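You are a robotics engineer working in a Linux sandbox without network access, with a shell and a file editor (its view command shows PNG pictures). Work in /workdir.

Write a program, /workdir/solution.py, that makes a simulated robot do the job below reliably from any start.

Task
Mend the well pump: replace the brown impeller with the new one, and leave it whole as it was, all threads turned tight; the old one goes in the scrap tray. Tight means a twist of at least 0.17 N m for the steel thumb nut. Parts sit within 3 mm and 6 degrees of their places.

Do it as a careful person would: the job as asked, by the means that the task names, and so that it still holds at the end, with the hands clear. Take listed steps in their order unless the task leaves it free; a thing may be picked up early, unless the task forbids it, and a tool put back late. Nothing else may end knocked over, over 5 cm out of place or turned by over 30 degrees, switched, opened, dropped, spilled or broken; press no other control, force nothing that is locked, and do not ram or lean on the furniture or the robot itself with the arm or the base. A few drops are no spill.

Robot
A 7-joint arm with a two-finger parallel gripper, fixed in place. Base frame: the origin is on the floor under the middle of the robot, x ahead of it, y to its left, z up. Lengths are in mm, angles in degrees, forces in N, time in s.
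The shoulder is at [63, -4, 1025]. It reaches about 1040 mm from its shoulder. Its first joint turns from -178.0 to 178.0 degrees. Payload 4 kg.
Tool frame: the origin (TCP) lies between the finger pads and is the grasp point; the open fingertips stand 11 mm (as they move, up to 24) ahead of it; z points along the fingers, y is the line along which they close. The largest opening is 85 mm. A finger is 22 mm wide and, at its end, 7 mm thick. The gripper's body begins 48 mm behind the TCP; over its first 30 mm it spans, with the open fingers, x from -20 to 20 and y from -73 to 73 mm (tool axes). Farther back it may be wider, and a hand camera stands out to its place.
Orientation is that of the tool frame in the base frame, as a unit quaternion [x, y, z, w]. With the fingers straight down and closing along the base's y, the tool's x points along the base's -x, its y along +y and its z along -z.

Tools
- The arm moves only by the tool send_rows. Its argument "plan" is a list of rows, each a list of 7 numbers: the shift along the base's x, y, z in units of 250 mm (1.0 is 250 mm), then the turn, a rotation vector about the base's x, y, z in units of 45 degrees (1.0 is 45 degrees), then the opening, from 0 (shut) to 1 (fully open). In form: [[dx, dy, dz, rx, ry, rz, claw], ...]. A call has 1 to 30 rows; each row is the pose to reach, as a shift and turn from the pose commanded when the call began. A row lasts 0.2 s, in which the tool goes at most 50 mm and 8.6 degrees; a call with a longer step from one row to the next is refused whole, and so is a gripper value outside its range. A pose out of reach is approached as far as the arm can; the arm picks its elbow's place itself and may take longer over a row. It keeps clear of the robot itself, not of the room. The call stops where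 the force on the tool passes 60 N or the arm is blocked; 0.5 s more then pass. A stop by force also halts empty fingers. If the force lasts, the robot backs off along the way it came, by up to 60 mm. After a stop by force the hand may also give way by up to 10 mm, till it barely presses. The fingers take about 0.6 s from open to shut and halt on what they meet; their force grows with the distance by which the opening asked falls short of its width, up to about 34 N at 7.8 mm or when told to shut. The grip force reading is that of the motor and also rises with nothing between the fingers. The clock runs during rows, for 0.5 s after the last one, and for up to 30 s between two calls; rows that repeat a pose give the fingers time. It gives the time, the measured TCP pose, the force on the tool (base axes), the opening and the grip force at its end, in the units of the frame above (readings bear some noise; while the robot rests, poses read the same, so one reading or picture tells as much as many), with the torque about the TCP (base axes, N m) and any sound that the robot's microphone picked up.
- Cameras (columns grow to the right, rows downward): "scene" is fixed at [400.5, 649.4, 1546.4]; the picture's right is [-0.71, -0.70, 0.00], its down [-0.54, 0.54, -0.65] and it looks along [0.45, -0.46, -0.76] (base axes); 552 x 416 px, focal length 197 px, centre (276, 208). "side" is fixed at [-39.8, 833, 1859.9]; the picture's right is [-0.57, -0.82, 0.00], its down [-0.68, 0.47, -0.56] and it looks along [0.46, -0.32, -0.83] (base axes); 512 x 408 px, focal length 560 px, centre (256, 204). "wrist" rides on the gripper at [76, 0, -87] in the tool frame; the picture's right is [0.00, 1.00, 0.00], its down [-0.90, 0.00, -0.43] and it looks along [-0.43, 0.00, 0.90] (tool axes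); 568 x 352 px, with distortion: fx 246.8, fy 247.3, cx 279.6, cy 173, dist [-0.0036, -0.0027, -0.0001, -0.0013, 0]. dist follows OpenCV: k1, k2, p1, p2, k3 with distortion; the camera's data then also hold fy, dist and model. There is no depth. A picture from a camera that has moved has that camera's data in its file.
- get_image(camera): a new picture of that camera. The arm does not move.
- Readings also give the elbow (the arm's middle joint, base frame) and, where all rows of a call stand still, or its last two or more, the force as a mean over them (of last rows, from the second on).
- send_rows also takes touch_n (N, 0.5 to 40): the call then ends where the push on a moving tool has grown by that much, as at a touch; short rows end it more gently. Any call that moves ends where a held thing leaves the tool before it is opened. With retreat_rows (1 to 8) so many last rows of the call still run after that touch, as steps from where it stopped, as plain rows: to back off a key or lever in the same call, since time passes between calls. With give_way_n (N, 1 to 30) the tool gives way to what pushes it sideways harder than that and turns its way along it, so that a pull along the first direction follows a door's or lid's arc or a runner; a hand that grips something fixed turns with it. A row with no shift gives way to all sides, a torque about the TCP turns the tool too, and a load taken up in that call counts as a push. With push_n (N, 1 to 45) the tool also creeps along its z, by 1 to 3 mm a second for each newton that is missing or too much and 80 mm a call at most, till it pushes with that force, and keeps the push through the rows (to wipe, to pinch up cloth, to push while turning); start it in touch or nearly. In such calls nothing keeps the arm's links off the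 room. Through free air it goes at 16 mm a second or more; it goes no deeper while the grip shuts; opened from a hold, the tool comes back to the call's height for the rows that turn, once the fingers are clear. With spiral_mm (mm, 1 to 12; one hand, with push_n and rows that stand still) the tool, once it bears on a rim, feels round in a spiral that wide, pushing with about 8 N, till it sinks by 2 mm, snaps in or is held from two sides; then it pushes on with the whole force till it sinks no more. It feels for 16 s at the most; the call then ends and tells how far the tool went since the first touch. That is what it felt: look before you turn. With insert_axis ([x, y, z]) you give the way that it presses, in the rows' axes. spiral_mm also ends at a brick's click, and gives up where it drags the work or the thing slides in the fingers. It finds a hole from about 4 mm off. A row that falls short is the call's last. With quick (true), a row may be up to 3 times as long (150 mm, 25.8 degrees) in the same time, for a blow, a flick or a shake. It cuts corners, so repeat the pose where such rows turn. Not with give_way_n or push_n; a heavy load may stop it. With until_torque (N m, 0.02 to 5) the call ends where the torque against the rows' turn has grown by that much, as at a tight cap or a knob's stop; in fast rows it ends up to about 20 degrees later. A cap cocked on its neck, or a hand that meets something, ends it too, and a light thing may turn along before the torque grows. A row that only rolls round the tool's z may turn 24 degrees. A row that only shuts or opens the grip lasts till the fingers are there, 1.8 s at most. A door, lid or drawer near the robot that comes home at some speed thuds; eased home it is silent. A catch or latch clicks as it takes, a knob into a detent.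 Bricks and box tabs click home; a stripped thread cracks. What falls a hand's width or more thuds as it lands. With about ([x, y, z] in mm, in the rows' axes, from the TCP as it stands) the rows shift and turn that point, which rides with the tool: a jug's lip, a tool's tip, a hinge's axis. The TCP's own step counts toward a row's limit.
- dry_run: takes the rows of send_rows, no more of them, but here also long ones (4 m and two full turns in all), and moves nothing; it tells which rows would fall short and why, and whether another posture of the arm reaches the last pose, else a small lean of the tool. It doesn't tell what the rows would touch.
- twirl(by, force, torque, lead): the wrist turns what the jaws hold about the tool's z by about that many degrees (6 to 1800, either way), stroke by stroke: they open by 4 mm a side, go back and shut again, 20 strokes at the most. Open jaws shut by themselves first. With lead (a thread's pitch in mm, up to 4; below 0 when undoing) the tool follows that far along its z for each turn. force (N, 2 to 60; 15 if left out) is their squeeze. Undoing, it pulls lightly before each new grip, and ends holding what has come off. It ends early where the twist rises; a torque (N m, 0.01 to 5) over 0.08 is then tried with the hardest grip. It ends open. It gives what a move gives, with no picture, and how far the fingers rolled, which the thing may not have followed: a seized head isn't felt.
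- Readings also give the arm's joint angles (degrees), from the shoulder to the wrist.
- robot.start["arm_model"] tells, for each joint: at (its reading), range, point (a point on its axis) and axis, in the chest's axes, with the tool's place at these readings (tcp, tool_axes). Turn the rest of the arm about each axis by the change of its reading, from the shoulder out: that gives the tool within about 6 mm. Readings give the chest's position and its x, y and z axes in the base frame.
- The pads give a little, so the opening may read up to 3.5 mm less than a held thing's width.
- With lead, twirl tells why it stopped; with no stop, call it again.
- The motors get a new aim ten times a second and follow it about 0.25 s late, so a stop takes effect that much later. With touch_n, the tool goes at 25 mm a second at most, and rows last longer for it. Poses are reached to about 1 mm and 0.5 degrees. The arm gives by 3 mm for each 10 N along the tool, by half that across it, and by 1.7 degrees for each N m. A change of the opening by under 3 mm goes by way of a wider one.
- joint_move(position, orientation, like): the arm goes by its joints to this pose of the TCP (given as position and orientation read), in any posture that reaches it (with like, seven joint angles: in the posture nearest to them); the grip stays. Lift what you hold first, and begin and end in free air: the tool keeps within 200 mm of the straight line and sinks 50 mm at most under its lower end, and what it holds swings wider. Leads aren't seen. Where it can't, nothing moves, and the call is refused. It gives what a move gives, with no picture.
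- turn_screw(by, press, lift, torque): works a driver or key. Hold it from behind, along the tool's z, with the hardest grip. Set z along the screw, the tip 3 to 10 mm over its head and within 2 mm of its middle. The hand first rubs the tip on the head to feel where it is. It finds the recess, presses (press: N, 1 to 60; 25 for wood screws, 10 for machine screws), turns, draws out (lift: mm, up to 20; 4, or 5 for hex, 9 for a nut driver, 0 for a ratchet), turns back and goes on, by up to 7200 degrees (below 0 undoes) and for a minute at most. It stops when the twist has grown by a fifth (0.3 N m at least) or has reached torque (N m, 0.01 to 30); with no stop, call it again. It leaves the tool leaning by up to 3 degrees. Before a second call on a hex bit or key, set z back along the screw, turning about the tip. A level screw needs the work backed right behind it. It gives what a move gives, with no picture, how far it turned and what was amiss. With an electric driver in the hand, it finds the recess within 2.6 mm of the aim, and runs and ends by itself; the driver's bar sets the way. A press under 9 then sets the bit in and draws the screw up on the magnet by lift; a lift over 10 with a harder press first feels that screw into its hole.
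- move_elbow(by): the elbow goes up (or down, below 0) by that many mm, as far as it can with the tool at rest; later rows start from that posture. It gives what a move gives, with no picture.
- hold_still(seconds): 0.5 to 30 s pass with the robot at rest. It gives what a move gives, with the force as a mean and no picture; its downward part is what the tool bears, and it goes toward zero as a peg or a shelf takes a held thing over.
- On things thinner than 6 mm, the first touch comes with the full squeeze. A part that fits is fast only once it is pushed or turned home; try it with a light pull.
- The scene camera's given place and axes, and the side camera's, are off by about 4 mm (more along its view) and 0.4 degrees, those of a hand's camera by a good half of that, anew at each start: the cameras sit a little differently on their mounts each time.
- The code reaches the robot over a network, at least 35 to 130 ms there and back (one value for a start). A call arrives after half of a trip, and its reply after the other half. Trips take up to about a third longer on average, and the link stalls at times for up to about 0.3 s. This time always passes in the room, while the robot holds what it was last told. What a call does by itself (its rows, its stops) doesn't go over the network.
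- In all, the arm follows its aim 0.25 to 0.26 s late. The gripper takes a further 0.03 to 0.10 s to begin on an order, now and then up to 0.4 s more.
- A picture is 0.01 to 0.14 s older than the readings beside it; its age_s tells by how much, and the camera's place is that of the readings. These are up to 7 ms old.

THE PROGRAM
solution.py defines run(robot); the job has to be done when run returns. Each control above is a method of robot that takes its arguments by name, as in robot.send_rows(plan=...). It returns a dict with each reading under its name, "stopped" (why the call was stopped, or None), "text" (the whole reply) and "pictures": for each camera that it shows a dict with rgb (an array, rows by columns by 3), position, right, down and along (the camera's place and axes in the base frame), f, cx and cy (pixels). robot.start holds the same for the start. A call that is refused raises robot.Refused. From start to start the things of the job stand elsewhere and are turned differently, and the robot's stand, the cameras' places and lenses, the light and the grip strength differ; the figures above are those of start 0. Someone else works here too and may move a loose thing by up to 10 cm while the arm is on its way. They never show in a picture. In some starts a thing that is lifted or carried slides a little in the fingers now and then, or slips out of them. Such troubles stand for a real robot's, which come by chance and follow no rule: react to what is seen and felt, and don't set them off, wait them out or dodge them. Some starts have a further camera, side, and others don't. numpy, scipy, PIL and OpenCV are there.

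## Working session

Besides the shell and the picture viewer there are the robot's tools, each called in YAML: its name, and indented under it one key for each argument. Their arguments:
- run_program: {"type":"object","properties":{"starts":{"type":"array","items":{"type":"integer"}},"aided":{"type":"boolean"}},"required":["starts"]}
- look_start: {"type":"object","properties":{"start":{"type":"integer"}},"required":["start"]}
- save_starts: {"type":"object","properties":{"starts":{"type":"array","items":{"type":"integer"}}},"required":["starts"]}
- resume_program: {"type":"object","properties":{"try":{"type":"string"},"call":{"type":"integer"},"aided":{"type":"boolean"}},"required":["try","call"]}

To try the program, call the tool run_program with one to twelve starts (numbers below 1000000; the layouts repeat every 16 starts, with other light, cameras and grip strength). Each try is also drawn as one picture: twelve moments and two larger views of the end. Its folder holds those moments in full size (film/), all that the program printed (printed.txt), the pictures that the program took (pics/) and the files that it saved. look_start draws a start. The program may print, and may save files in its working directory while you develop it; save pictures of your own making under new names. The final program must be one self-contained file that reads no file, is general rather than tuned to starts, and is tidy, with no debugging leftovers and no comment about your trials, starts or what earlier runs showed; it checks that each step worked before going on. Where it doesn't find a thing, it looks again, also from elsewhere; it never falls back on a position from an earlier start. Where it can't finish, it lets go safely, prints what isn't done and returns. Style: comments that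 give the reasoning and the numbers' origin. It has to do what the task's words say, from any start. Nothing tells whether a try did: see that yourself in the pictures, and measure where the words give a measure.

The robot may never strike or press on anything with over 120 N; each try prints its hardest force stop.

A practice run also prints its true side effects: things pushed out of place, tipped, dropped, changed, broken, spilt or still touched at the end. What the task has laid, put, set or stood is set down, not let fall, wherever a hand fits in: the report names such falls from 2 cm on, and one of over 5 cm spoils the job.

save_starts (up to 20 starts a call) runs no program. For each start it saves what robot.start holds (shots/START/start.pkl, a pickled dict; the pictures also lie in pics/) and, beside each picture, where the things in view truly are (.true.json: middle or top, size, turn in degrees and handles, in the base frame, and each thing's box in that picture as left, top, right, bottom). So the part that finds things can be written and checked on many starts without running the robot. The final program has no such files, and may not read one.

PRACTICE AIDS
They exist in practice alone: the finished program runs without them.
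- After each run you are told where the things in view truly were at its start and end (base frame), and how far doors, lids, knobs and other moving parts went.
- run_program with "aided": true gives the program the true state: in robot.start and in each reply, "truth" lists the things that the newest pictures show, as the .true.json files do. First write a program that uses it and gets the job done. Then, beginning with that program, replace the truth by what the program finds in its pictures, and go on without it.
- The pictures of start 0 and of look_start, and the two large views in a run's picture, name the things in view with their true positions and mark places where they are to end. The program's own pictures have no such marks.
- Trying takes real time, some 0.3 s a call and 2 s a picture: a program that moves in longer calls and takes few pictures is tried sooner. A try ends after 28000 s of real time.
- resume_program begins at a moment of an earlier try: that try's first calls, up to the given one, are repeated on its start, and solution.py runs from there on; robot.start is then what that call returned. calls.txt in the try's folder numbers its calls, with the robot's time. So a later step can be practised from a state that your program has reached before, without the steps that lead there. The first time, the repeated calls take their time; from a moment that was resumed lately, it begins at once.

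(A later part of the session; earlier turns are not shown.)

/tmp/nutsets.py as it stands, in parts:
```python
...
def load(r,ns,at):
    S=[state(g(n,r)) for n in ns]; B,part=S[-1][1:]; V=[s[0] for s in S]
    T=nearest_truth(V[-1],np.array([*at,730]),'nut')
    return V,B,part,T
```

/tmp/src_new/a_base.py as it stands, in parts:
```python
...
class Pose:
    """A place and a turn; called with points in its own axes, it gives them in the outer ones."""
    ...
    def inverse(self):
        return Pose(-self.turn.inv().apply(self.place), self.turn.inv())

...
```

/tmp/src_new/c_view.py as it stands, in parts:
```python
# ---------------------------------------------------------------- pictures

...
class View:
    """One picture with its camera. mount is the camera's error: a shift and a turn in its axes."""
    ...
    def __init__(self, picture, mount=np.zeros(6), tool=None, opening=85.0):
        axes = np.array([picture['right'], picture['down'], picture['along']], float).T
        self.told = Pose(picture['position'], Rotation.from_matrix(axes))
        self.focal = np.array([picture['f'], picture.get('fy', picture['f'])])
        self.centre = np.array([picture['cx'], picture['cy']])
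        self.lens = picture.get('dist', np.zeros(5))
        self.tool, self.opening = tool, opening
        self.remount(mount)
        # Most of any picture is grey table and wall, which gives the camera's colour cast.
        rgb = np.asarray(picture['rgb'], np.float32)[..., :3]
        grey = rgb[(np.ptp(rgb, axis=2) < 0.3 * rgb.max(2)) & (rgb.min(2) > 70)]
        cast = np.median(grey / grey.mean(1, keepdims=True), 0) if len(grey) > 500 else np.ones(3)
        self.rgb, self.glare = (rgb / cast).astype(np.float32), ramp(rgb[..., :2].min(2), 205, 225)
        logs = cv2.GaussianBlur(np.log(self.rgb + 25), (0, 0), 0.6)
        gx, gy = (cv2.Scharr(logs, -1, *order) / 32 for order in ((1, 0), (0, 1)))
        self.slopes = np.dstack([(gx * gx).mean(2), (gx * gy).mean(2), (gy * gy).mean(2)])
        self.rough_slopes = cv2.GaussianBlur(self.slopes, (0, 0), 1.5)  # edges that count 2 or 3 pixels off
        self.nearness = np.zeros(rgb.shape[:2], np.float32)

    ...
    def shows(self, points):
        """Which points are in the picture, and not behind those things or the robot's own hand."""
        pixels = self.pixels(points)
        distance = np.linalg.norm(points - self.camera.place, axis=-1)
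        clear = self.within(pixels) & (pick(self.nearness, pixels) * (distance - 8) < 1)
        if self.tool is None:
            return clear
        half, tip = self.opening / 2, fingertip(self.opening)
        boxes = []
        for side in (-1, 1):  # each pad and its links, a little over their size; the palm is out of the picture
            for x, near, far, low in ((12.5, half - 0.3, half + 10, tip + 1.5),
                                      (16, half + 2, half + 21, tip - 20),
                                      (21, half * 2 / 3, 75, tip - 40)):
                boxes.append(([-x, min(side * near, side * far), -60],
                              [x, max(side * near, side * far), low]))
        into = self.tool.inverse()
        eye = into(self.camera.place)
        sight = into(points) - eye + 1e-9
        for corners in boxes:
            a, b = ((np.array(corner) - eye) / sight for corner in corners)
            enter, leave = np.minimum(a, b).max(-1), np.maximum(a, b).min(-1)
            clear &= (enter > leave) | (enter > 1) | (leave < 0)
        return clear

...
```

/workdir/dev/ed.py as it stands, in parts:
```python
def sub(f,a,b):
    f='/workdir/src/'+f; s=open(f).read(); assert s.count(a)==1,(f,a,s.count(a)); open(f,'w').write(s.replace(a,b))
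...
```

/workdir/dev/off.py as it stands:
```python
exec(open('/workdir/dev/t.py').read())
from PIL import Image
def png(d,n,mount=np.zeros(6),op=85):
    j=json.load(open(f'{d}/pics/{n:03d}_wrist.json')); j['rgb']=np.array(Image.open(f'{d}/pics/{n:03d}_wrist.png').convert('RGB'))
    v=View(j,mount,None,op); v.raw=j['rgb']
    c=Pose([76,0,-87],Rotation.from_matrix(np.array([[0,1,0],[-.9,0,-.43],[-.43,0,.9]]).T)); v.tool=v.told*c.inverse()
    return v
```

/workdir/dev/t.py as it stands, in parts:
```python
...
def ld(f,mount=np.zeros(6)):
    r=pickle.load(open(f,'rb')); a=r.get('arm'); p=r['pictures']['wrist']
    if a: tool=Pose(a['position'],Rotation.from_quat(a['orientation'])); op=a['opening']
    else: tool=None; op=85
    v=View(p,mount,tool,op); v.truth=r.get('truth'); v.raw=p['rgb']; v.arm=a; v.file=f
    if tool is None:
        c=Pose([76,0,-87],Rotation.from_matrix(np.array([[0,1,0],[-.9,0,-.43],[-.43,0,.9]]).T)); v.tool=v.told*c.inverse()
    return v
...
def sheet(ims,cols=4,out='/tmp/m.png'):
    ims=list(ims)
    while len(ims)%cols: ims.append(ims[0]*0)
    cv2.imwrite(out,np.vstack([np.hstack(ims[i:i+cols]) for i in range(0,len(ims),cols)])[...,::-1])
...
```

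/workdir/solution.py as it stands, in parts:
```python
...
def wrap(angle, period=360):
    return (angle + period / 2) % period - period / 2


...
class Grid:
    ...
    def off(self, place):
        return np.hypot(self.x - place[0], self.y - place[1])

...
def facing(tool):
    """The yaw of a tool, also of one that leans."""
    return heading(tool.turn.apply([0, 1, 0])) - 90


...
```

run_program:
  starts: [9000,9001,9002,9003,9004,9005,9006,9007,9008,9009,9010,9011]

```text
start 9000: the program ran to its end; ended at 1549 s after 795 calls; force stops 0; side effects: none; picture: runs/045_start9000/film.png
truly, at the start (base frame, mm): impeller middle [399.0, 433.0, 729.0], turned 165.0 degrees; steel sleeve middle [477.0, 463.0, 803.0], turned -45.0 degrees; brass pump head middle [477.0, 463.0, 859.0], turned -45.0 degrees; steel thumb nut middle [441.0, 500.0, 860.0], turned -45.0 degrees; steel thumb nut middle [514.0, 426.0, 860.0], turned -45.0 degrees; scrap tray top [319.0, 555.0, 724.0], turned 56.0 degrees
truly, at the end (base frame, mm): impeller middle [477.0, 463.0, 822.0], turned 75.0 degrees; steel sleeve middle [477.0, 463.0, 803.0], turned -44.0 degrees; brass pump head middle [477.0, 464.0, 859.0], turned -45.0 degrees; steel thumb nut middle [441.0, 500.0, 860.0], turned -82.0 degrees; steel thumb nut middle [514.0, 426.0, 860.0], turned -26.0 degrees; brown impeller middle [320.0, 554.0, 733.0], turned -10.0 degrees; scrap tray top [319.0, 555.0, 724.0], turned 56.0 degrees; scrap tray middle [319.0, 555.0, 734.0], turned 56.0 degrees; pump leaflet middle [714.0, 670.0, 853.0], turned -57.0 degrees
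The diffuser is neither in the fingers nor in its place; looking for it.
The nuts bear a twist of 0.36 and 0.33 N m.
The pump is mended.

start 9001: the program ran to its end; ended at 1004 s after 561 calls; force stops 0; side effects: none; picture: runs/045_start9001/film.png
truly, at the start (base frame, mm): impeller middle [365.0, 473.0, 729.0], turned -96.0 degrees; steel sleeve middle [477.0, 534.0, 803.0], turned -45.0 degrees; brass pump head middle [477.0, 534.0, 859.0], turned -45.0 degrees; steel thumb nut middle [441.0, 571.0, 860.0], turned -45.0 degrees; steel thumb nut middle [514.0, 497.0, 860.0], turned -45.0 degrees; scrap tray top [273.0, 642.0, 724.0], turned -173.0 degrees
truly, at the end (base frame, mm): impeller middle [477.0, 534.0, 822.0], turned -105.0 degrees; steel sleeve middle [477.0, 534.0, 803.0], turned -44.0 degrees; brass pump head middle [478.0, 534.0, 859.0], turned -45.0 degrees; steel thumb nut middle [441.0, 571.0, 860.0], turned 146.0 degrees; steel thumb nut middle [514.0, 497.0, 860.0], turned -61.0 degrees; brown impeller middle [274.0, 644.0, 733.0], turned -33.0 degrees; scrap tray top [273.0, 642.0, 724.0], turned -173.0 degrees; scrap tray middle [273.0, 642.0, 734.0], turned -173.0 degrees
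The nuts bear a twist of 0.40 and 0.40 N m.
The pump is mended.

start 9002: the program ran to its end; ended at 1015 s after 549 calls; force stops 0; side effects: none; picture: runs/045_start9002/film.png
truly, at the start (base frame, mm): impeller middle [342.0, 435.0, 729.0], turned 63.0 degrees; steel sleeve middle [442.0, 498.0, 803.0], turned -45.0 degrees; brass pump head middle [442.0, 498.0, 859.0], turned -45.0 degrees; steel thumb nut middle [405.0, 535.0, 860.0], turned -45.0 degrees; steel thumb nut middle [479.0, 462.0, 860.0], turned -45.0 degrees; scrap tray top [214.0, 678.0, 724.0], turned -59.0 degrees
truly, at the end (base frame, mm): impeller middle [442.0, 499.0, 822.0], turned 76.0 degrees; steel sleeve middle [442.0, 499.0, 803.0], turned -44.0 degrees; brass pump head middle [441.0, 499.0, 859.0], turned -45.0 degrees; steel thumb nut middle [405.0, 535.0, 860.0], turned -151.0 degrees; steel thumb nut middle [479.0, 462.0, 860.0], turned -64.0 degrees; brown impeller middle [214.0, 679.0, 733.0], turned -87.0 degrees; scrap tray top [214.0, 678.0, 724.0], turned -59.0 degrees; scrap tray middle [214.0, 678.0, 734.0], turned -59.0 degrees; pump leaflet middle [552.0, 769.0, 853.0], turned -54.0 degrees
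The nuts bear a twist of 0.38 and 0.33 N m.
The pump is mended.

start 9003: the program ran to its end; ended at 1026 s after 550 calls; force stops 0; side effects: none; picture: runs/045_start9003/film.png
truly, at the start (base frame, mm): impeller middle [214.0, 637.0, 729.0], turned -17.0 degrees; steel sleeve middle [477.0, 534.0, 803.0], turned -45.0 degrees; brass pump head middle [477.0, 534.0, 859.0], turned -45.0 degrees; steel thumb nut middle [441.0, 571.0, 860.0], turned -45.0 degrees; steel thumb nut middle [514.0, 497.0, 860.0], turned -45.0 degrees; scrap tray top [341.0, 693.0, 724.0], turned -33.0 degrees
truly, at the end (base frame, mm): impeller middle [477.0, 534.0, 822.0], turned 135.0 degrees; steel sleeve middle [477.0, 534.0, 803.0], turned 94.0 degrees; brass pump head middle [477.0, 534.0, 859.0], turned -45.0 degrees; steel thumb nut middle [441.0, 571.0, 860.0], turned 35.0 degrees; steel thumb nut middle [514.0, 497.0, 860.0], turned 107.0 degrees; brown impeller middle [341.0, 692.0, 733.0], turned -67.0 degrees; scrap tray top [341.0, 693.0, 724.0], turned -33.0 degrees; scrap tray middle [341.0, 693.0, 734.0], turned -33.0 degrees; pump leaflet middle [599.0, 774.0, 853.0], turned -26.0 degrees
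The nuts bear a twist of 0.41 and 0.35 N m.
The pump is mended.

start 9004: the program ran to its end; ended at 938 s after 512 calls; force stops 0; side effects: none; picture: runs/045_start9004/film.png
truly, at the start (base frame, mm): impeller middle [689.0, -9.0, 729.0], turned 98.0 degrees; steel sleeve middle [615.0, -60.0, 803.0], turned -90.0 degrees; brass pump head middle [615.0, -60.0, 859.0], turned -90.0 degrees; steel thumb nut middle [615.0, -8.0, 860.0], turned -90.0 degrees; steel thumb nut middle [615.0, -112.0, 860.0], turned -90.0 degrees; scrap tray top [529.0, 160.0, 724.0], turned -38.0 degrees
truly, at the end (base frame, mm): impeller middle [615.0, -60.0, 822.0], turned 30.0 degrees; steel sleeve middle [615.0, -60.0, 803.0], turned -91.0 degrees; brass pump head middle [615.0, -60.0, 859.0], turned -90.0 degrees; steel thumb nut middle [615.0, -8.0, 860.0], turned -146.0 degrees; steel thumb nut middle [615.0, -112.0, 860.0], turned 94.0 degrees; brown impeller middle [530.0, 159.0, 733.0], turned 3.0 degrees; scrap tray top [529.0, 160.0, 724.0], turned -38.0 degrees; scrap tray middle [529.0, 160.0, 734.0], turned -38.0 degrees; pump leaflet middle [864.0, -108.0, 853.0], turned -96.0 degrees
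The nuts bear a twist of 0.41 and 0.38 N m.
The pump is mended.

start 9005: the program ran to its end; ended at 1063 s after 585 calls; force stops 0; side effects: none; picture: runs/045_start9005/film.png
truly, at the start (base frame, mm): impeller middle [448.0, 540.0, 729.0], turned 75.0 degrees; steel sleeve middle [510.0, 465.0, 803.0], turned 0.0 degrees; brass pump head middle [510.0, 465.0, 859.0], turned 0.0 degrees; steel thumb nut middle [458.0, 465.0, 860.0], turned 0.0 degrees; steel thumb nut middle [562.0, 465.0, 860.0], turned 0.0 degrees; scrap tray top [281.0, 427.0, 724.0], turned 33.0 degrees; scrap tray middle [281.0, 427.0, 734.0], turned 33.0 degrees
truly, at the end (base frame, mm): impeller middle [510.0, 466.0, 822.0], turned 1.0 degrees; steel sleeve middle [510.0, 466.0, 803.0], turned -2.0 degrees; brass pump head middle [510.0, 465.0, 859.0], turned 0.0 degrees; steel thumb nut middle [458.0, 465.0, 860.0], turned 164.0 degrees; steel thumb nut middle [562.0, 465.0, 860.0], turned 122.0 degrees; brown impeller middle [281.0, 428.0, 733.0], turned 78.0 degrees; scrap tray top [281.0, 427.0, 724.0], turned 33.0 degrees; scrap tray middle [281.0, 427.0, 734.0], turned 33.0 degrees; pump leaflet middle [418.0, 764.0, 853.0], turned 14.0 degrees
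The nuts bear a twist of 0.36 and 0.34 N m.
The pump is mended.

start 9006: the program ran to its end; ended at 961 s after 544 calls; force stops 0; side effects: none; picture: runs/045_start9006/film.png
truly, at the start (base frame, mm): impeller middle [378.0, 398.0, 729.0], turned 162.0 degrees; steel sleeve middle [442.0, 428.0, 803.0], turned -45.0 degrees; brass pump head middle [442.0, 428.0, 859.0], turned -45.0 degrees; steel thumb nut middle [405.0, 464.0, 860.0], turned -45.0 degrees; steel thumb nut middle [479.0, 391.0, 860.0], turned -45.0 degrees; scrap tray top [261.0, 593.0, 724.0], turned -15.0 degrees; pump leaflet middle [690.0, 567.0, 853.0], turned -56.0 degrees
truly, at the end (base frame, mm): impeller middle [442.0, 428.0, 822.0], turned 77.0 degrees; steel sleeve middle [442.0, 428.0, 803.0], turned -45.0 degrees; brass pump head middle [442.0, 428.0, 859.0], turned -45.0 degrees; steel thumb nut middle [405.0, 464.0, 860.0], turned -107.0 degrees; steel thumb nut middle [479.0, 391.0, 860.0], turned -48.0 degrees; brown impeller middle [261.0, 592.0, 733.0], turned -64.0 degrees; scrap tray top [261.0, 593.0, 724.0], turned -15.0 degrees; scrap tray middle [261.0, 593.0, 734.0], turned -15.0 degrees
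The nuts bear a twist of 0.35 and 0.33 N m.
The pump is mended.

start 9007: the program ran to its end; ended at 1205 s after 667 calls; force stops 0; side effects: none; picture: runs/045_start9007/film.png
truly, at the start (base frame, mm): impeller middle [667.0, 315.0, 729.0], turned -18.0 degrees; steel sleeve middle [548.0, 180.0, 803.0], turned -45.0 degrees; brass pump head middle [548.0, 180.0, 859.0], turned -45.0 degrees; steel thumb nut middle [511.0, 217.0, 860.0], turned -45.0 degrees; steel thumb nut middle [585.0, 143.0, 860.0], turned -45.0 degrees; scrap tray top [403.0, 179.0, 724.0], turned -145.0 degrees; scrap tray middle [403.0, 179.0, 734.0], turned -145.0 degrees
truly, at the end (base frame, mm): impeller middle [548.0, 181.0, 822.0], turned -166.0 degrees; steel sleeve middle [548.0, 180.0, 803.0], turned -50.0 degrees; brass pump head middle [548.0, 181.0, 859.0], turned -45.0 degrees; steel thumb nut middle [511.0, 217.0, 860.0], turned -174.0 degrees; steel thumb nut middle [585.0, 143.0, 860.0], turned -170.0 degrees; brown impeller middle [413.0, 187.0, 733.0], turned -77.0 degrees; scrap tray top [403.0, 179.0, 724.0], turned -145.0 degrees; scrap tray middle [403.0, 179.0, 734.0], turned -145.0 degrees
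The nut is neither in the fingers nor in its place; looking for it.
The new impeller is neither in the fingers nor in its place; looking for it.
The nut is neither in the fingers nor in its place; looking for it.
The nuts bear a twist of 0.35 and 0.42 N m.
The pump is mended.

start 9008: the program ran to its end; ended at 997 s after 556 calls; force stops 0; side effects: none; picture: runs/045_start9008/film.png
truly, at the start (base frame, mm): impeller middle [438.0, 350.0, 729.0], turned -15.0 degrees; steel sleeve middle [548.0, 463.0, 803.0], turned -45.0 degrees; brass pump head middle [548.0, 463.0, 859.0], turned -45.0 degrees; steel thumb nut middle [511.0, 500.0, 860.0], turned -45.0 degrees; steel thumb nut middle [585.0, 426.0, 860.0], turned -45.0 degrees; scrap tray top [427.0, 569.0, 724.0], turned -20.0 degrees
truly, at the end (base frame, mm): impeller middle [548.0, 463.0, 822.0], turned -45.0 degrees; steel sleeve middle [549.0, 463.0, 803.0], turned -46.0 degrees; brass pump head middle [548.0, 463.0, 859.0], turned -45.0 degrees; steel thumb nut middle [511.0, 500.0, 860.0], turned 28.0 degrees; steel thumb nut middle [585.0, 426.0, 860.0], turned 105.0 degrees; brown impeller middle [428.0, 568.0, 733.0], turned 12.0 degrees; scrap tray top [427.0, 569.0, 724.0], turned -20.0 degrees; scrap tray middle [427.0, 569.0, 734.0], turned -20.0 degrees; pump leaflet middle [809.0, 608.0, 853.0], turned -60.0 degrees
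The nuts bear a twist of 0.35 and 0.39 N m.
The pump is mended.

start 9009: the program ran to its end; ended at 1037 s after 582 calls; force stops 0; side effects: none; picture: runs/045_start9009/film.png
truly, at the start (base frame, mm): impeller middle [471.0, 368.0, 729.0], turned 75.0 degrees; steel sleeve middle [513.0, 498.0, 803.0], turned -45.0 degrees; brass pump head middle [513.0, 498.0, 859.0], turned -45.0 degrees; steel thumb nut middle [476.0, 535.0, 860.0], turned -45.0 degrees; steel thumb nut middle [550.0, 462.0, 860.0], turned -45.0 degrees; scrap tray top [297.0, 550.0, 724.0], turned 112.0 degrees
truly, at the end (base frame, mm): impeller middle [513.0, 498.0, 822.0], turned -105.0 degrees; steel sleeve middle [512.0, 499.0, 803.0], turned -44.0 degrees; brass pump head middle [512.0, 498.0, 859.0], turned -45.0 degrees; steel thumb nut middle [476.0, 535.0, 860.0], turned 1.0 degrees; steel thumb nut middle [550.0, 462.0, 860.0], turned 112.0 degrees; brown impeller middle [299.0, 548.0, 733.0], turned 21.0 degrees; scrap tray top [297.0, 550.0, 724.0], turned 112.0 degrees; scrap tray middle [297.0, 550.0, 734.0], turned 112.0 degrees; pump leaflet middle [598.0, 655.0, 853.0], turned -40.0 degrees
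The new impeller is neither in the fingers nor in its place; looking for it.
The nuts bear a twist of 0.45 and 0.38 N m.
The pump is mended.

start 9010: the program ran to its end; ended at 974 s after 540 calls; force stops 0; side effects: none; picture: runs/045_start9010/film.png
truly, at the start (base frame, mm): impeller middle [306.0, 384.0, 729.0], turned -161.0 degrees; steel sleeve middle [407.0, 392.0, 803.0], turned -45.0 degrees; brass pump head middle [407.0, 392.0, 859.0], turned -45.0 degrees; steel thumb nut middle [370.0, 429.0, 860.0], turned -45.0 degrees; steel thumb nut middle [443.0, 356.0, 860.0], turned -45.0 degrees; scrap tray top [256.0, 563.0, 724.0], turned 114.0 degrees
truly, at the end (base frame, mm): impeller middle [407.0, 393.0, 822.0], turned 135.0 degrees; steel sleeve middle [407.0, 392.0, 803.0], turned -45.0 degrees; brass pump head middle [407.0, 393.0, 859.0], turned -45.0 degrees; steel thumb nut middle [370.0, 429.0, 860.0], turned -6.0 degrees; steel thumb nut middle [443.0, 356.0, 860.0], turned 136.0 degrees; brown impeller middle [256.0, 563.0, 733.0], turned 26.0 degrees; scrap tray top [256.0, 563.0, 724.0], turned 114.0 degrees; scrap tray middle [256.0, 563.0, 734.0], turned 114.0 degrees; pump leaflet middle [601.0, 607.0, 853.0], turned -49.0 degrees
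The nuts bear a twist of 0.37 and 0.40 N m.
The pump is mended.

start 9011: the program ran to its end; ended at 992 s after 549 calls; force stops 0; side effects: none; picture: runs/045_start9011/film.png
truly, at the start (base frame, mm): impeller middle [464.0, 454.0, 729.0], turned -151.0 degrees; steel sleeve middle [371.0, 428.0, 803.0], turned -45.0 degrees; brass pump head middle [371.0, 428.0, 859.0], turned -45.0 degrees; steel thumb nut middle [334.0, 465.0, 860.0], turned -45.0 degrees; steel thumb nut middle [408.0, 391.0, 860.0], turned -45.0 degrees; scrap tray top [227.0, 559.0, 724.0], turned 56.0 degrees; scrap tray middle [227.0, 559.0, 734.0], turned 56.0 degrees
truly, at the end (base frame, mm): impeller middle [371.0, 428.0, 822.0], turned -45.0 degrees; steel sleeve middle [371.0, 428.0, 803.0], turned -41.0 degrees; brass pump head middle [371.0, 427.0, 859.0], turned -45.0 degrees; steel thumb nut middle [334.0, 465.0, 860.0], turned -167.0 degrees; steel thumb nut middle [408.0, 391.0, 860.0], turned -148.0 degrees; brown impeller middle [227.0, 558.0, 733.0], turned -32.0 degrees; scrap tray top [227.0, 559.0, 724.0], turned 56.0 degrees; scrap tray middle [227.0, 559.0, 734.0], turned 56.0 degrees; pump leaflet middle [461.0, 711.0, 853.0], turned -57.0 degrees
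The head is neither in the fingers nor in its place; looking for it.
The nuts bear a twist of 0.34 and 0.37 N m.
The pump is mended.
```

```bash
cd /workdir && cp solution.py dev/final_v5.py && python - <<'EOF'
exec(open('/workdir/dev/off.py').read())
d='runs/045_start9003'
ns=sorted(int(f.split('/')[-1].split('_')[0]) for f in glob.glob(d+'/pics/*wrist.png'))
for n in ns:
    v=png(d,n); print(n,np.round(v.tool.place),round(wrap(facing(v.tool))),end=' | ')
EOF
```

```text
0 [ 100.  363. 1125.] 0 | 4 [ 404.  545. 1030.] -9 | 8 [ 520.  451. 1032.] 111 | 13 [466. 560. 916.] 97 | 16 [442. 530. 916.] -173 | 18 [482. 500. 916.] -83 | 21 [506. 529. 916.] 7 | 28 [512. 497. 933.] 5 | 32 [513. 497. 926.] 78 | 91 [382. 499. 933.] 12 | 102 [439. 571. 925.] 86 | 153 [549. 403. 933.] -6 | 162 [478. 534. 923.] -135 | 171 [610. 381. 931.] -161 | 181 [476. 531. 889.] -75 | 189 [333. 558. 965.] -71 | 199 [477. 533. 884.] -75 | 207 [417. 439. 911.] -84 | 217 [477. 532. 892.] -75 | 226 [332. 675. 951.] -59 | 232 [338. 683. 806.] -97 | 235 [214. 638. 932.] 150 | 239 [213. 640. 799.] 150 | 245 [214. 637. 755.] 150 | 250 [213. 637. 933.] 134 | 253 [215. 638. 800.] 134 | 263 [476. 535. 895.] -75 | 271 [478. 534. 885.] -75 | 275 [421. 439. 902.] -84 | 279 [418. 438. 793.] -84 | 288 [476. 535. 890.] -75 | 297 [477. 535. 877.] -75 | 300 [331. 559. 900.] -71 | 303 [334. 558. 845.] -71 | 306 [264. 597. 902.] 150 | 309 [263. 596. 844.] 150 | 319 [479. 532. 945.] -75 | 328 [479. 534. 887.] -75 | 331 [610. 382. 902.] -161 | 334 [608. 381. 812.] -161 | 344 [478. 533. 921.] -135 | 352 [478. 534. 917.] -135 | 355 [549. 402. 927.] 150 | 359 [549. 404. 794.] 150 | 369 [438. 569. 914.] 26 | 430 [382. 498. 924.] 20 | 433 [382. 498. 793.] 20 | 442 [515. 496. 913.] 18 | 603 [332. 673. 925.] 28 | 
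```

```bash
cd /workdir && python - <<'EOF'
exec(open('/workdir/dev/off.py').read())
d='runs/045_start9003'
sheet([png(d,n).raw for n in (300,303,309,603)],2)
EOF
```

```text
(no output)
```

View /tmp/m.png

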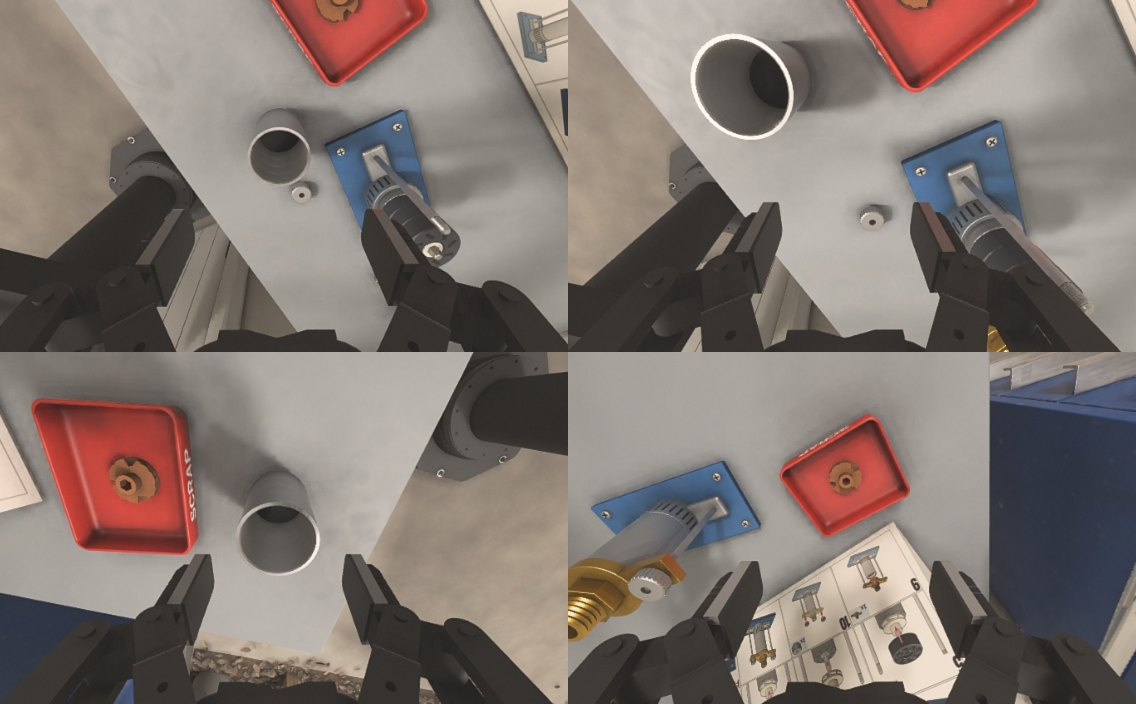

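```bash
cd /workdir && cat > /tmp/e.py <<'EOF'
exec(open('/workdir/dev/ed.py').read())
sub('c_view.py','''        boxes = []
        for side in (-1, 1):  # each pad and its links, a little over their size; the palm is out of the picture
''','''        boxes = [([-30, -45, -90], [30, 45, -62])]  # the palm
        for side in (-1, 1):  # each pad and its links, a little over their size
''')
EOF
python /tmp/e.py; cat > /tmp/q.py <<'EOF'
exec(open('/workdir/dev/off.py').read())
ims=[]
for k in range(16):
    s=pickle.load(open(f'shots/{k}/start.pkl','rb')); p=s['pictures']['wrist']
    v=View(p,np.zeros(6),Pose(s['position'],Rotation.from_quat(s['orientation'])),s['opening']); h,w=p['rgb'].shape[:2]
    c=v.tool.inverse()*v.told; print(k,w,h,v.focal,v.centre,c.place,c.axis)
    cols,rows=np.meshgrid(np.arange(w),np.arange(h))
    ray=np.dstack([(cols-v.centre[0])/v.focal[0],(rows-v.centre[1])/v.focal[1],np.ones(cols.shape)])*300
    sh=v.shows(v.camera(ray.reshape(-1,3))).reshape(cols.shape)
    im=np.array(p['rgb'])[...,:3].copy(); im=(255*(im/255.)**.6).astype(np.uint8); e=sh^ndimage.binary_erosion(sh,iterations=2); im[e]=(255,0,255)
    im=cv2.resize(im[h//2:],(420,140),interpolation=cv2.INTER_AREA); cv2.putText(im,str(k),(5,20),0,.6,(255,255,0)); ims.append(im)
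sheet(ims,3)
EOF
python /tmp/q.py
```

```text
0 568 352 [246.8 247.3] [279.6 173. ] [ 75.8   0.2 -87.6] [-0.43  0.    0.9 ]
1 568 352 [246.8 247.3] [279.6 173. ] [ 75.6   0.6 -87.7] [-0.43  0.    0.9 ]
2 568 352 [246.8 247.3] [279.6 173. ] [ 75.4   0.5 -87.6] [-0.43  0.    0.9 ]
3 568 352 [246.8 247.3] [279.6 173. ] [ 75.3  -0.5 -87.6] [-0.43  0.    0.9 ]
4 568 352 [246.8 247.3] [279.6 173. ] [ 75.4  -0.3 -87.5] [-0.43 -0.    0.9 ]
5 568 352 [246.8 247.3] [279.6 173. ] [ 75.5    0.15 -87.3 ] [-0.43  0.    0.9 ]
6 568 352 [246.8 247.3] [279.6 173. ] [ 75.5  -0.5 -87.6] [-0.43  0.    0.9 ]
7 568 352 [246.8 247.3] [279.6 173. ] [ 75.7   0.1 -87.5] [-0.43  0.    0.9 ]
8 568 352 [246.8 247.3] [279.6 173. ] [ 75.6   0.2 -87.3] [-0.43 -0.    0.9 ]
9 568 352 [246.8 247.3] [279.6 173. ] [ 75.02   0.35 -87.45] [-0.43 -0.    0.9 ]
10 568 352 [246.8 247.3] [279.6 173. ] [ 76.   -0.1 -87.4] [-0.43 -0.    0.9 ]
11 568 352 [246.8 247.3] [279.6 173. ] [ 76.   -0.2 -87.7] [-0.43  0.    0.9 ]
12 568 352 [246.8 247.3] [279.6 173. ] [ 75.3  -0.5 -87.7] [-0.43  0.    0.9 ]
13 568 352 [246.8 247.3] [279.6 173. ] [ 75.9  -0.4 -87.9] [-0.43  0.    0.9 ]
14 568 352 [246.8 247.3] [279.6 173. ] [ 75.5   0.4 -87.3] [-0.43  0.    0.9 ]
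15 568 352 [246.8 247.3] [279.6 173. ] [ 75.1   0.  -87.8] [-0.43  0.    0.9 ]
```

View /tmp/m.png

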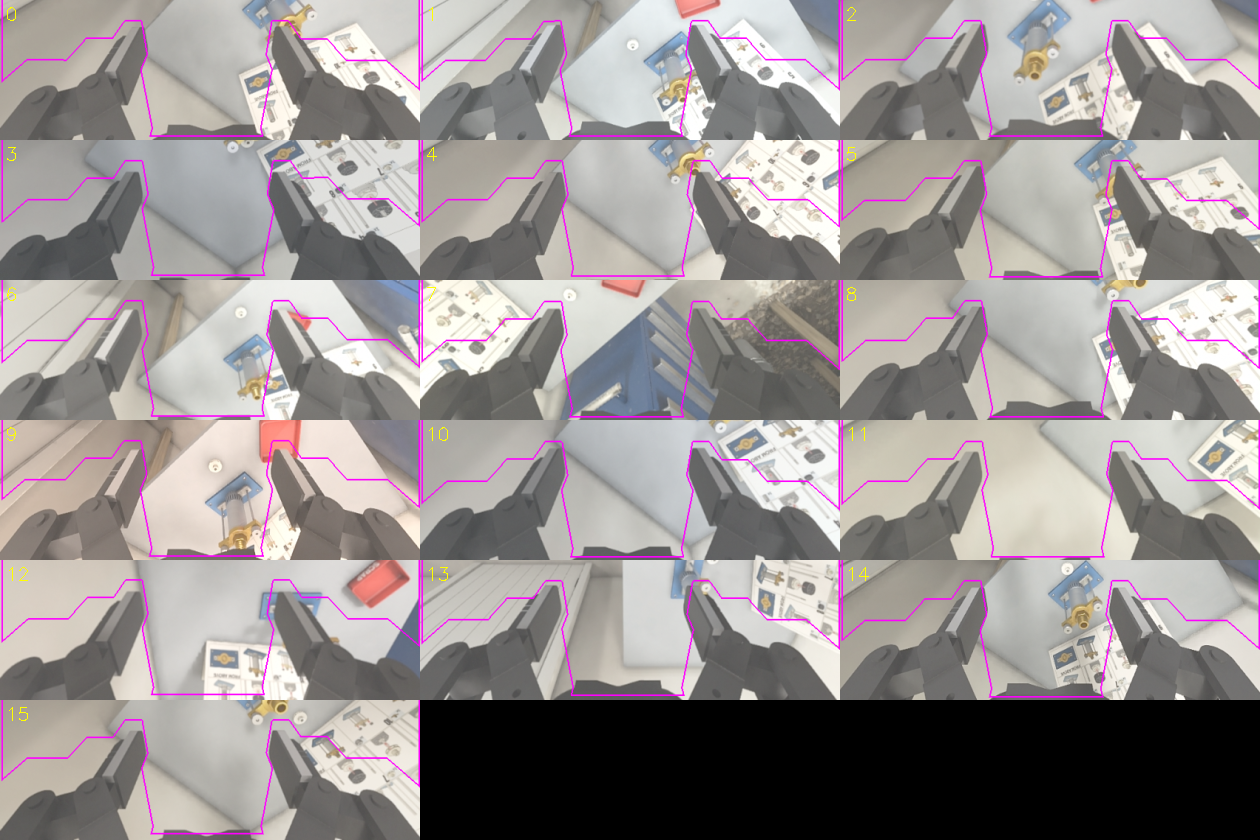

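```bash
cd /workdir && sed -i 's/\[30, 45, -62\]/[30, 45, -56]/' src/c_view.py && grep -n "the palm" -B2 -A8 src/c_view.py && python /tmp/p.py | sed -n '18,19p' && ./build.sh final && cp solution.py dev/final_v6.py
```

```text
71-            return clear
72-        half, tip = self.opening / 2, fingertip(self.opening)
73:        boxes = [([-30, -45, -90], [30, 45, -56])]  # the palm
74-        for side in (-1, 1):  # each pad and its links, a little over their size
75-            for x, near, far, low in ((12.5, half - 0.3, half + 10, tip + 1.5),
76-                                      (16, half + 2, half + 21, tip - 20),
77-                                      (21, half * 2 / 3, 75, tip - 40)):
78-                boxes.append(([-x, min(side * near, side * far), -60],
79-                              [x, max(side * near, side * far), low]))
80-        into = self.tool.inverse()
81-        eye = into(self.camera.place)
plain None
[ 45.12   7.91 155.84] 40.0 -180.1463326149924 23.5 130.51679560219756
1954 solution.py
```

run_program:
  starts: [10000,10001,10002,10003,10004,10005,10006,10007,10012,10013,10014,10015]

```text
start 10000: the program ran to its end; ended at 1073 s after 598 calls; force stops 0; side effects: none; picture: runs/046_start10000/film.png
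truly, at the start (base frame, mm): impeller middle [438.0, 350.0, 729.0], turned -15.0 degrees; steel sleeve middle [548.0, 463.0, 803.0], turned -45.0 degrees; brass pump head middle [548.0, 463.0, 859.0], turned -45.0 degrees; steel thumb nut middle [511.0, 500.0, 860.0], turned -45.0 degrees; steel thumb nut middle [585.0, 426.0, 860.0], turned -45.0 degrees; scrap tray top [427.0, 569.0, 724.0], turned -20.0 degrees
truly, at the end (base frame, mm): impeller middle [548.0, 463.0, 822.0], turned -46.0 degrees; steel sleeve middle [548.0, 463.0, 803.0], turned -46.0 degrees; brass pump head middle [548.0, 463.0, 859.0], turned -45.0 degrees; steel thumb nut middle [511.0, 500.0, 860.0], turned 177.0 degrees; steel thumb nut middle [585.0, 426.0, 860.0], turned -36.0 degrees; brown impeller middle [427.0, 568.0, 733.0], turned 12.0 degrees; scrap tray top [427.0, 569.0, 724.0], turned -20.0 degrees; scrap tray middle [427.0, 569.0, 734.0], turned -20.0 degrees; pump leaflet middle [809.0, 608.0, 853.0], turned -60.0 degrees
The nut is neither in the fingers nor in its place; looking for it.
The nuts bear a twist of 0.38 and 0.37 N m.
The pump is mended.

start 10001: the program ran to its end; ended at 1150 s after 634 calls; force stops 0; side effects: none; picture: runs/046_start10001/film.png
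truly, at the start (base frame, mm): impeller middle [471.0, 368.0, 729.0], turned 76.0 degrees; steel sleeve middle [513.0, 499.0, 803.0], turned -45.0 degrees; brass pump head middle [513.0, 499.0, 859.0], turned -45.0 degrees; steel thumb nut middle [476.0, 535.0, 860.0], turned -45.0 degrees; steel thumb nut middle [549.0, 462.0, 860.0], turned -45.0 degrees; scrap tray top [297.0, 550.0, 724.0], turned 112.0 degrees
truly, at the end (base frame, mm): impeller middle [513.0, 499.0, 822.0], turned 16.0 degrees; steel sleeve middle [512.0, 499.0, 803.0], turned -90.0 degrees; brass pump head middle [512.0, 499.0, 859.0], turned -45.0 degrees; steel thumb nut middle [476.0, 535.0, 860.0], turned 17.0 degrees; steel thumb nut middle [549.0, 462.0, 860.0], turned 98.0 degrees; brown impeller middle [298.0, 548.0, 733.0], turned 21.0 degrees; scrap tray top [297.0, 550.0, 724.0], turned 112.0 degrees; scrap tray middle [297.0, 550.0, 734.0], turned 112.0 degrees; pump leaflet middle [598.0, 655.0, 853.0], turned -40.0 degrees
The head is neither in the fingers nor in its place; looking for it.
The nuts bear a twist of 0.38 and 0.33 N m.
The pump is mended.

start 10002: the program ran to its end; ended at 940 s after 503 calls; force stops 0; side effects: none; picture: runs/046_start10002/film.png
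truly, at the start (base frame, mm): impeller middle [306.0, 384.0, 729.0], turned -161.0 degrees; steel sleeve middle [407.0, 392.0, 803.0], turned -45.0 degrees; brass pump head middle [407.0, 392.0, 859.0], turned -45.0 degrees; steel thumb nut middle [370.0, 429.0, 860.0], turned -45.0 degrees; steel thumb nut middle [443.0, 356.0, 860.0], turned -45.0 degrees; scrap tray top [256.0, 563.0, 724.0], turned 114.0 degrees
truly, at the end (base frame, mm): impeller middle [406.0, 392.0, 822.0], turned 134.0 degrees; steel sleeve middle [407.0, 392.0, 803.0], turned -45.0 degrees; brass pump head middle [407.0, 393.0, 859.0], turned -45.0 degrees; steel thumb nut middle [370.0, 429.0, 860.0], turned -22.0 degrees; steel thumb nut middle [443.0, 356.0, 860.0], turned 163.0 degrees; brown impeller middle [255.0, 564.0, 733.0], turned 25.0 degrees; scrap tray top [256.0, 563.0, 724.0], turned 114.0 degrees; scrap tray middle [256.0, 563.0, 734.0], turned 114.0 degrees; pump leaflet middle [601.0, 607.0, 853.0], turned -49.0 degrees
The nuts bear a twist of 0.37 and 0.42 N m.
The pump is mended.

start 10003: the program ran to its end; ended at 1044 s after 548 calls; force stops 0; side effects: none; picture: runs/046_start10003/film.png
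truly, at the start (base frame, mm): impeller middle [464.0, 454.0, 729.0], turned -151.0 degrees; steel sleeve middle [371.0, 428.0, 803.0], turned -45.0 degrees; brass pump head middle [371.0, 428.0, 859.0], turned -45.0 degrees; steel thumb nut middle [335.0, 464.0, 860.0], turned -45.0 degrees; steel thumb nut middle [408.0, 391.0, 860.0], turned -45.0 degrees; scrap tray top [227.0, 559.0, 724.0], turned 55.0 degrees
truly, at the end (base frame, mm): impeller middle [371.0, 428.0, 822.0], turned -44.0 degrees; steel sleeve middle [371.0, 427.0, 803.0], turned -110.0 degrees; brass pump head middle [371.0, 428.0, 859.0], turned -45.0 degrees; steel thumb nut middle [335.0, 464.0, 860.0], turned -177.0 degrees; steel thumb nut middle [408.0, 391.0, 860.0], turned 136.0 degrees; brown impeller middle [226.0, 558.0, 733.0], turned -32.0 degrees; scrap tray top [227.0, 559.0, 724.0], turned 55.0 degrees; scrap tray middle [227.0, 559.0, 734.0], turned 55.0 degrees; pump leaflet middle [461.0, 711.0, 853.0], turned -57.0 degrees
The nuts bear a twist of 0.35 and 0.39 N m.
The pump is mended.

start 10004: the program ran to its end; ended at 988 s after 521 calls; force stops 0; side effects: none; picture: runs/046_start10004/film.png
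truly, at the start (base frame, mm): impeller middle [169.0, 480.0, 729.0], turned -48.0 degrees; steel sleeve middle [442.0, 428.0, 803.0], turned -45.0 degrees; brass pump head middle [442.0, 428.0, 859.0], turned -45.0 degrees; steel thumb nut middle [405.0, 464.0, 860.0], turned -45.0 degrees; steel thumb nut middle [479.0, 391.0, 860.0], turned -45.0 degrees; scrap tray top [317.0, 546.0, 724.0], turned -89.0 degrees
truly, at the end (base frame, mm): impeller middle [442.0, 428.0, 822.0], turned -167.0 degrees; steel sleeve middle [442.0, 428.0, 803.0], turned -44.0 degrees; brass pump head middle [442.0, 428.0, 859.0], turned -45.0 degrees; steel thumb nut middle [405.0, 464.0, 860.0], turned -122.0 degrees; steel thumb nut middle [479.0, 391.0, 860.0], turned 0.0 degrees; brown impeller middle [317.0, 544.0, 733.0], turned 19.0 degrees; scrap tray top [317.0, 546.0, 724.0], turned -89.0 degrees; scrap tray middle [317.0, 546.0, 734.0], turned -89.0 degrees; pump leaflet middle [575.0, 688.0, 853.0], turned -28.0 degrees
The nuts bear a twist of 0.43 and 0.34 N m.
The pump is mended.

start 10005: the program ran to its end; ended at 1051 s after 557 calls; force stops 0; side effects: none; picture: runs/046_start10005/film.png
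truly, at the start (base frame, mm): impeller middle [373.0, 468.0, 729.0], turned 169.0 degrees; steel sleeve middle [477.0, 534.0, 803.0], turned -45.0 degrees; brass pump head middle [477.0, 534.0, 859.0], turned -45.0 degrees; steel thumb nut middle [441.0, 571.0, 860.0], turned -45.0 degrees; steel thumb nut middle [514.0, 497.0, 860.0], turned -45.0 degrees; scrap tray top [334.0, 678.0, 724.0], turned 38.0 degrees
truly, at the end (base frame, mm): impeller middle [477.0, 534.0, 822.0], turned -165.0 degrees; steel sleeve middle [477.0, 534.0, 803.0], turned 155.0 degrees; brass pump head middle [477.0, 534.0, 859.0], turned -45.0 degrees; steel thumb nut middle [441.0, 571.0, 860.0], turned 180.0 degrees; steel thumb nut middle [514.0, 497.0, 860.0], turned -22.0 degrees; brown impeller middle [334.0, 677.0, 733.0], turned -38.0 degrees; scrap tray top [334.0, 679.0, 724.0], turned 38.0 degrees; scrap tray middle [334.0, 679.0, 734.0], turned 38.0 degrees; pump leaflet middle [659.0, 749.0, 853.0], turned -64.0 degrees
The nut is neither in the fingers nor in its place; looking for it.
The sleeve is neither in the fingers nor in its place; looking for it.
The nuts bear a twist of 0.34 and 0.36 N m.
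The pump is mended.

start 10006: the program ran to its end; ended at 1010 s after 544 calls; force stops 0; side effects: none; picture: runs/046_start10006/film.png
truly, at the start (base frame, mm): impeller middle [295.0, 495.0, 729.0], turned -125.0 degrees; steel sleeve middle [477.0, 534.0, 803.0], turned -45.0 degrees; brass pump head middle [477.0, 534.0, 859.0], turned -45.0 degrees; steel thumb nut middle [441.0, 571.0, 860.0], turned -45.0 degrees; steel thumb nut middle [514.0, 497.0, 860.0], turned -45.0 degrees; scrap tray top [345.0, 668.0, 724.0], turned 75.0 degrees
truly, at the end (base frame, mm): impeller middle [477.0, 534.0, 822.0], turned 136.0 degrees; steel sleeve middle [477.0, 534.0, 803.0], turned -45.0 degrees; brass pump head middle [478.0, 534.0, 859.0], turned -45.0 degrees; steel thumb nut middle [441.0, 571.0, 860.0], turned 36.0 degrees; steel thumb nut middle [514.0, 497.0, 860.0], turned 91.0 degrees; brown impeller middle [345.0, 668.0, 733.0], turned -8.0 degrees; scrap tray top [345.0, 668.0, 724.0], turned 75.0 degrees; scrap tray middle [345.0, 668.0, 734.0], turned 75.0 degrees; pump leaflet middle [591.0, 815.0, 853.0], turned -64.0 degrees
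The nuts bear a twist of 0.34 and 0.34 N m.
The pump is mended.

start 10007: the program ran to its end; ended at 965 s after 562 calls; force stops 0; side effects: none; picture: runs/046_start10007/film.png
truly, at the start (base frame, mm): impeller middle [630.0, -322.0, 729.0], turned -147.0 degrees; steel sleeve middle [463.0, -406.0, 803.0], turned -135.0 degrees; brass pump head middle [463.0, -406.0, 859.0], turned -135.0 degrees; steel thumb nut middle [500.0, -370.0, 860.0], turned -135.0 degrees; steel thumb nut middle [427.0, -443.0, 860.0], turned -135.0 degrees; scrap tray top [564.0, -149.0, 724.0], turned -110.0 degrees
truly, at the end (base frame, mm): impeller middle [463.0, -407.0, 822.0], turned 165.0 degrees; steel sleeve middle [463.0, -406.0, 803.0], turned -136.0 degrees; brass pump head middle [463.0, -407.0, 859.0], turned -135.0 degrees; steel thumb nut middle [500.0, -370.0, 860.0], turned 166.0 degrees; steel thumb nut middle [427.0, -443.0, 860.0], turned 83.0 degrees; brown impeller middle [562.0, -150.0, 733.0], turned -62.0 degrees; scrap tray top [564.0, -149.0, 724.0], turned -110.0 degrees; scrap tray middle [564.0, -149.0, 734.0], turned -110.0 degrees
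The nuts bear a twist of 0.38 and 0.36 N m.
The pump is mended.

start 10012: the program ran to its end; ended at 1091 s after 592 calls; force stops 0; side effects: none; picture: runs/046_start10012/film.png
truly, at the start (base frame, mm): impeller middle [689.0, -9.0, 729.0], turned 98.0 degrees; steel sleeve middle [615.0, -60.0, 803.0], turned -90.0 degrees; brass pump head middle [615.0, -60.0, 859.0], turned -90.0 degrees; steel thumb nut middle [615.0, -8.0, 860.0], turned -90.0 degrees; steel thumb nut middle [615.0, -112.0, 860.0], turned -90.0 degrees; scrap tray top [529.0, 160.0, 724.0], turned -38.0 degrees
truly, at the end (base frame, mm): impeller middle [615.0, -60.0, 822.0], turned -89.0 degrees; steel sleeve middle [615.0, -60.0, 803.0], turned -90.0 degrees; brass pump head middle [615.0, -60.0, 859.0], turned -90.0 degrees; steel thumb nut middle [615.0, -8.0, 860.0], turned -121.0 degrees; steel thumb nut middle [615.0, -112.0, 860.0], turned 112.0 degrees; brown impeller middle [529.0, 160.0, 733.0], turned 3.0 degrees; scrap tray top [529.0, 160.0, 724.0], turned -38.0 degrees; scrap tray middle [529.0, 160.0, 734.0], turned -38.0 degrees
The nut is neither in the fingers nor in its place; looking for it.
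The nuts bear a twist of 0.33 and 0.36 N m.
The pump is mended.

start 10013: the program ran to its end; ended at 1061 s after 610 calls; force stops 0; side effects: none; picture: runs/046_start10013/film.png
truly, at the start (base frame, mm): impeller middle [448.0, 540.0, 729.0], turned 75.0 degrees; steel sleeve middle [510.0, 465.0, 803.0], turned 0.0 degrees; brass pump head middle [510.0, 465.0, 859.0], turned 0.0 degrees; steel thumb nut middle [458.0, 465.0, 860.0], turned 0.0 degrees; steel thumb nut middle [562.0, 465.0, 860.0], turned 0.0 degrees; scrap tray top [281.0, 427.0, 724.0], turned 33.0 degrees; scrap tray middle [281.0, 427.0, 734.0], turned 33.0 degrees
truly, at the end (base frame, mm): impeller middle [510.0, 465.0, 822.0], turned 0.0 degrees; steel sleeve middle [510.0, 464.0, 803.0], turned -2.0 degrees; brass pump head middle [511.0, 464.0, 859.0], turned 0.0 degrees; steel thumb nut middle [458.0, 465.0, 860.0], turned 157.0 degrees; steel thumb nut middle [562.0, 465.0, 860.0], turned 141.0 degrees; brown impeller middle [281.0, 427.0, 733.0], turned 78.0 degrees; scrap tray top [281.0, 427.0, 724.0], turned 33.0 degrees; scrap tray middle [281.0, 427.0, 734.0], turned 33.0 degrees; pump leaflet middle [418.0, 764.0, 853.0], turned 14.0 degrees
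The nuts bear a twist of 0.34 and 0.35 N m.
The pump is mended.

start 10014: the program ran to its end; ended at 355 s after 159 calls; force stops 0; side effects: none; picture: runs/046_start10014/film.png
truly, at the start (base frame, mm): impeller middle [378.0, 398.0, 729.0], turned 162.0 degrees; steel sleeve middle [442.0, 428.0, 803.0], turned -45.0 degrees; brass pump head middle [442.0, 428.0, 859.0], turned -45.0 degrees; steel thumb nut middle [405.0, 465.0, 860.0], turned -45.0 degrees; steel thumb nut middle [479.0, 391.0, 860.0], turned -45.0 degrees; scrap tray top [260.0, 593.0, 724.0], turned -15.0 degrees
truly, at the end (base frame, mm): impeller middle [378.0, 398.0, 729.0], turned 162.0 degrees; steel sleeve middle [442.0, 428.0, 803.0], turned -45.0 degrees; brass pump head middle [442.0, 428.0, 859.0], turned -45.0 degrees; steel thumb nut middle [405.0, 465.0, 860.0], turned -45.0 degrees; steel thumb nut middle [479.0, 391.0, 866.0], turned -158.0 degrees; scrap tray top [260.0, 593.0, 724.0], turned -15.0 degrees; pump leaflet middle [689.0, 567.0, 853.0], turned -56.0 degrees
The nut is neither in the fingers nor in its place; looking for it.
Stopped: the nut is not to be seen.
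Not done: scrap the brown impeller, fit the new impeller, close the pump, tighten the nuts, check the scrap tray.

start 10015: the program ran to its end; ended at 1038 s after 594 calls; force stops 0; side effects: none; picture: runs/046_start10015/film.png
truly, at the start (base frame, mm): impeller middle [667.0, 315.0, 729.0], turned -18.0 degrees; steel sleeve middle [548.0, 180.0, 803.0], turned -45.0 degrees; brass pump head middle [548.0, 180.0, 859.0], turned -45.0 degrees; steel thumb nut middle [511.0, 217.0, 860.0], turned -45.0 degrees; steel thumb nut middle [585.0, 144.0, 860.0], turned -45.0 degrees; scrap tray top [403.0, 179.0, 724.0], turned -145.0 degrees
truly, at the end (base frame, mm): impeller middle [548.0, 181.0, 822.0], turned -45.0 degrees; steel sleeve middle [548.0, 180.0, 803.0], turned -46.0 degrees; brass pump head middle [548.0, 180.0, 859.0], turned -45.0 degrees; steel thumb nut middle [511.0, 217.0, 860.0], turned -142.0 degrees; steel thumb nut middle [585.0, 144.0, 860.0], turned 114.0 degrees; brown impeller middle [413.0, 184.0, 733.0], turned -77.0 degrees; scrap tray top [403.0, 179.0, 724.0], turned -145.0 degrees; scrap tray middle [403.0, 179.0, 734.0], turned -145.0 degrees
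The nuts bear a twist of 0.37 and 0.36 N m.
The pump is mended.
```

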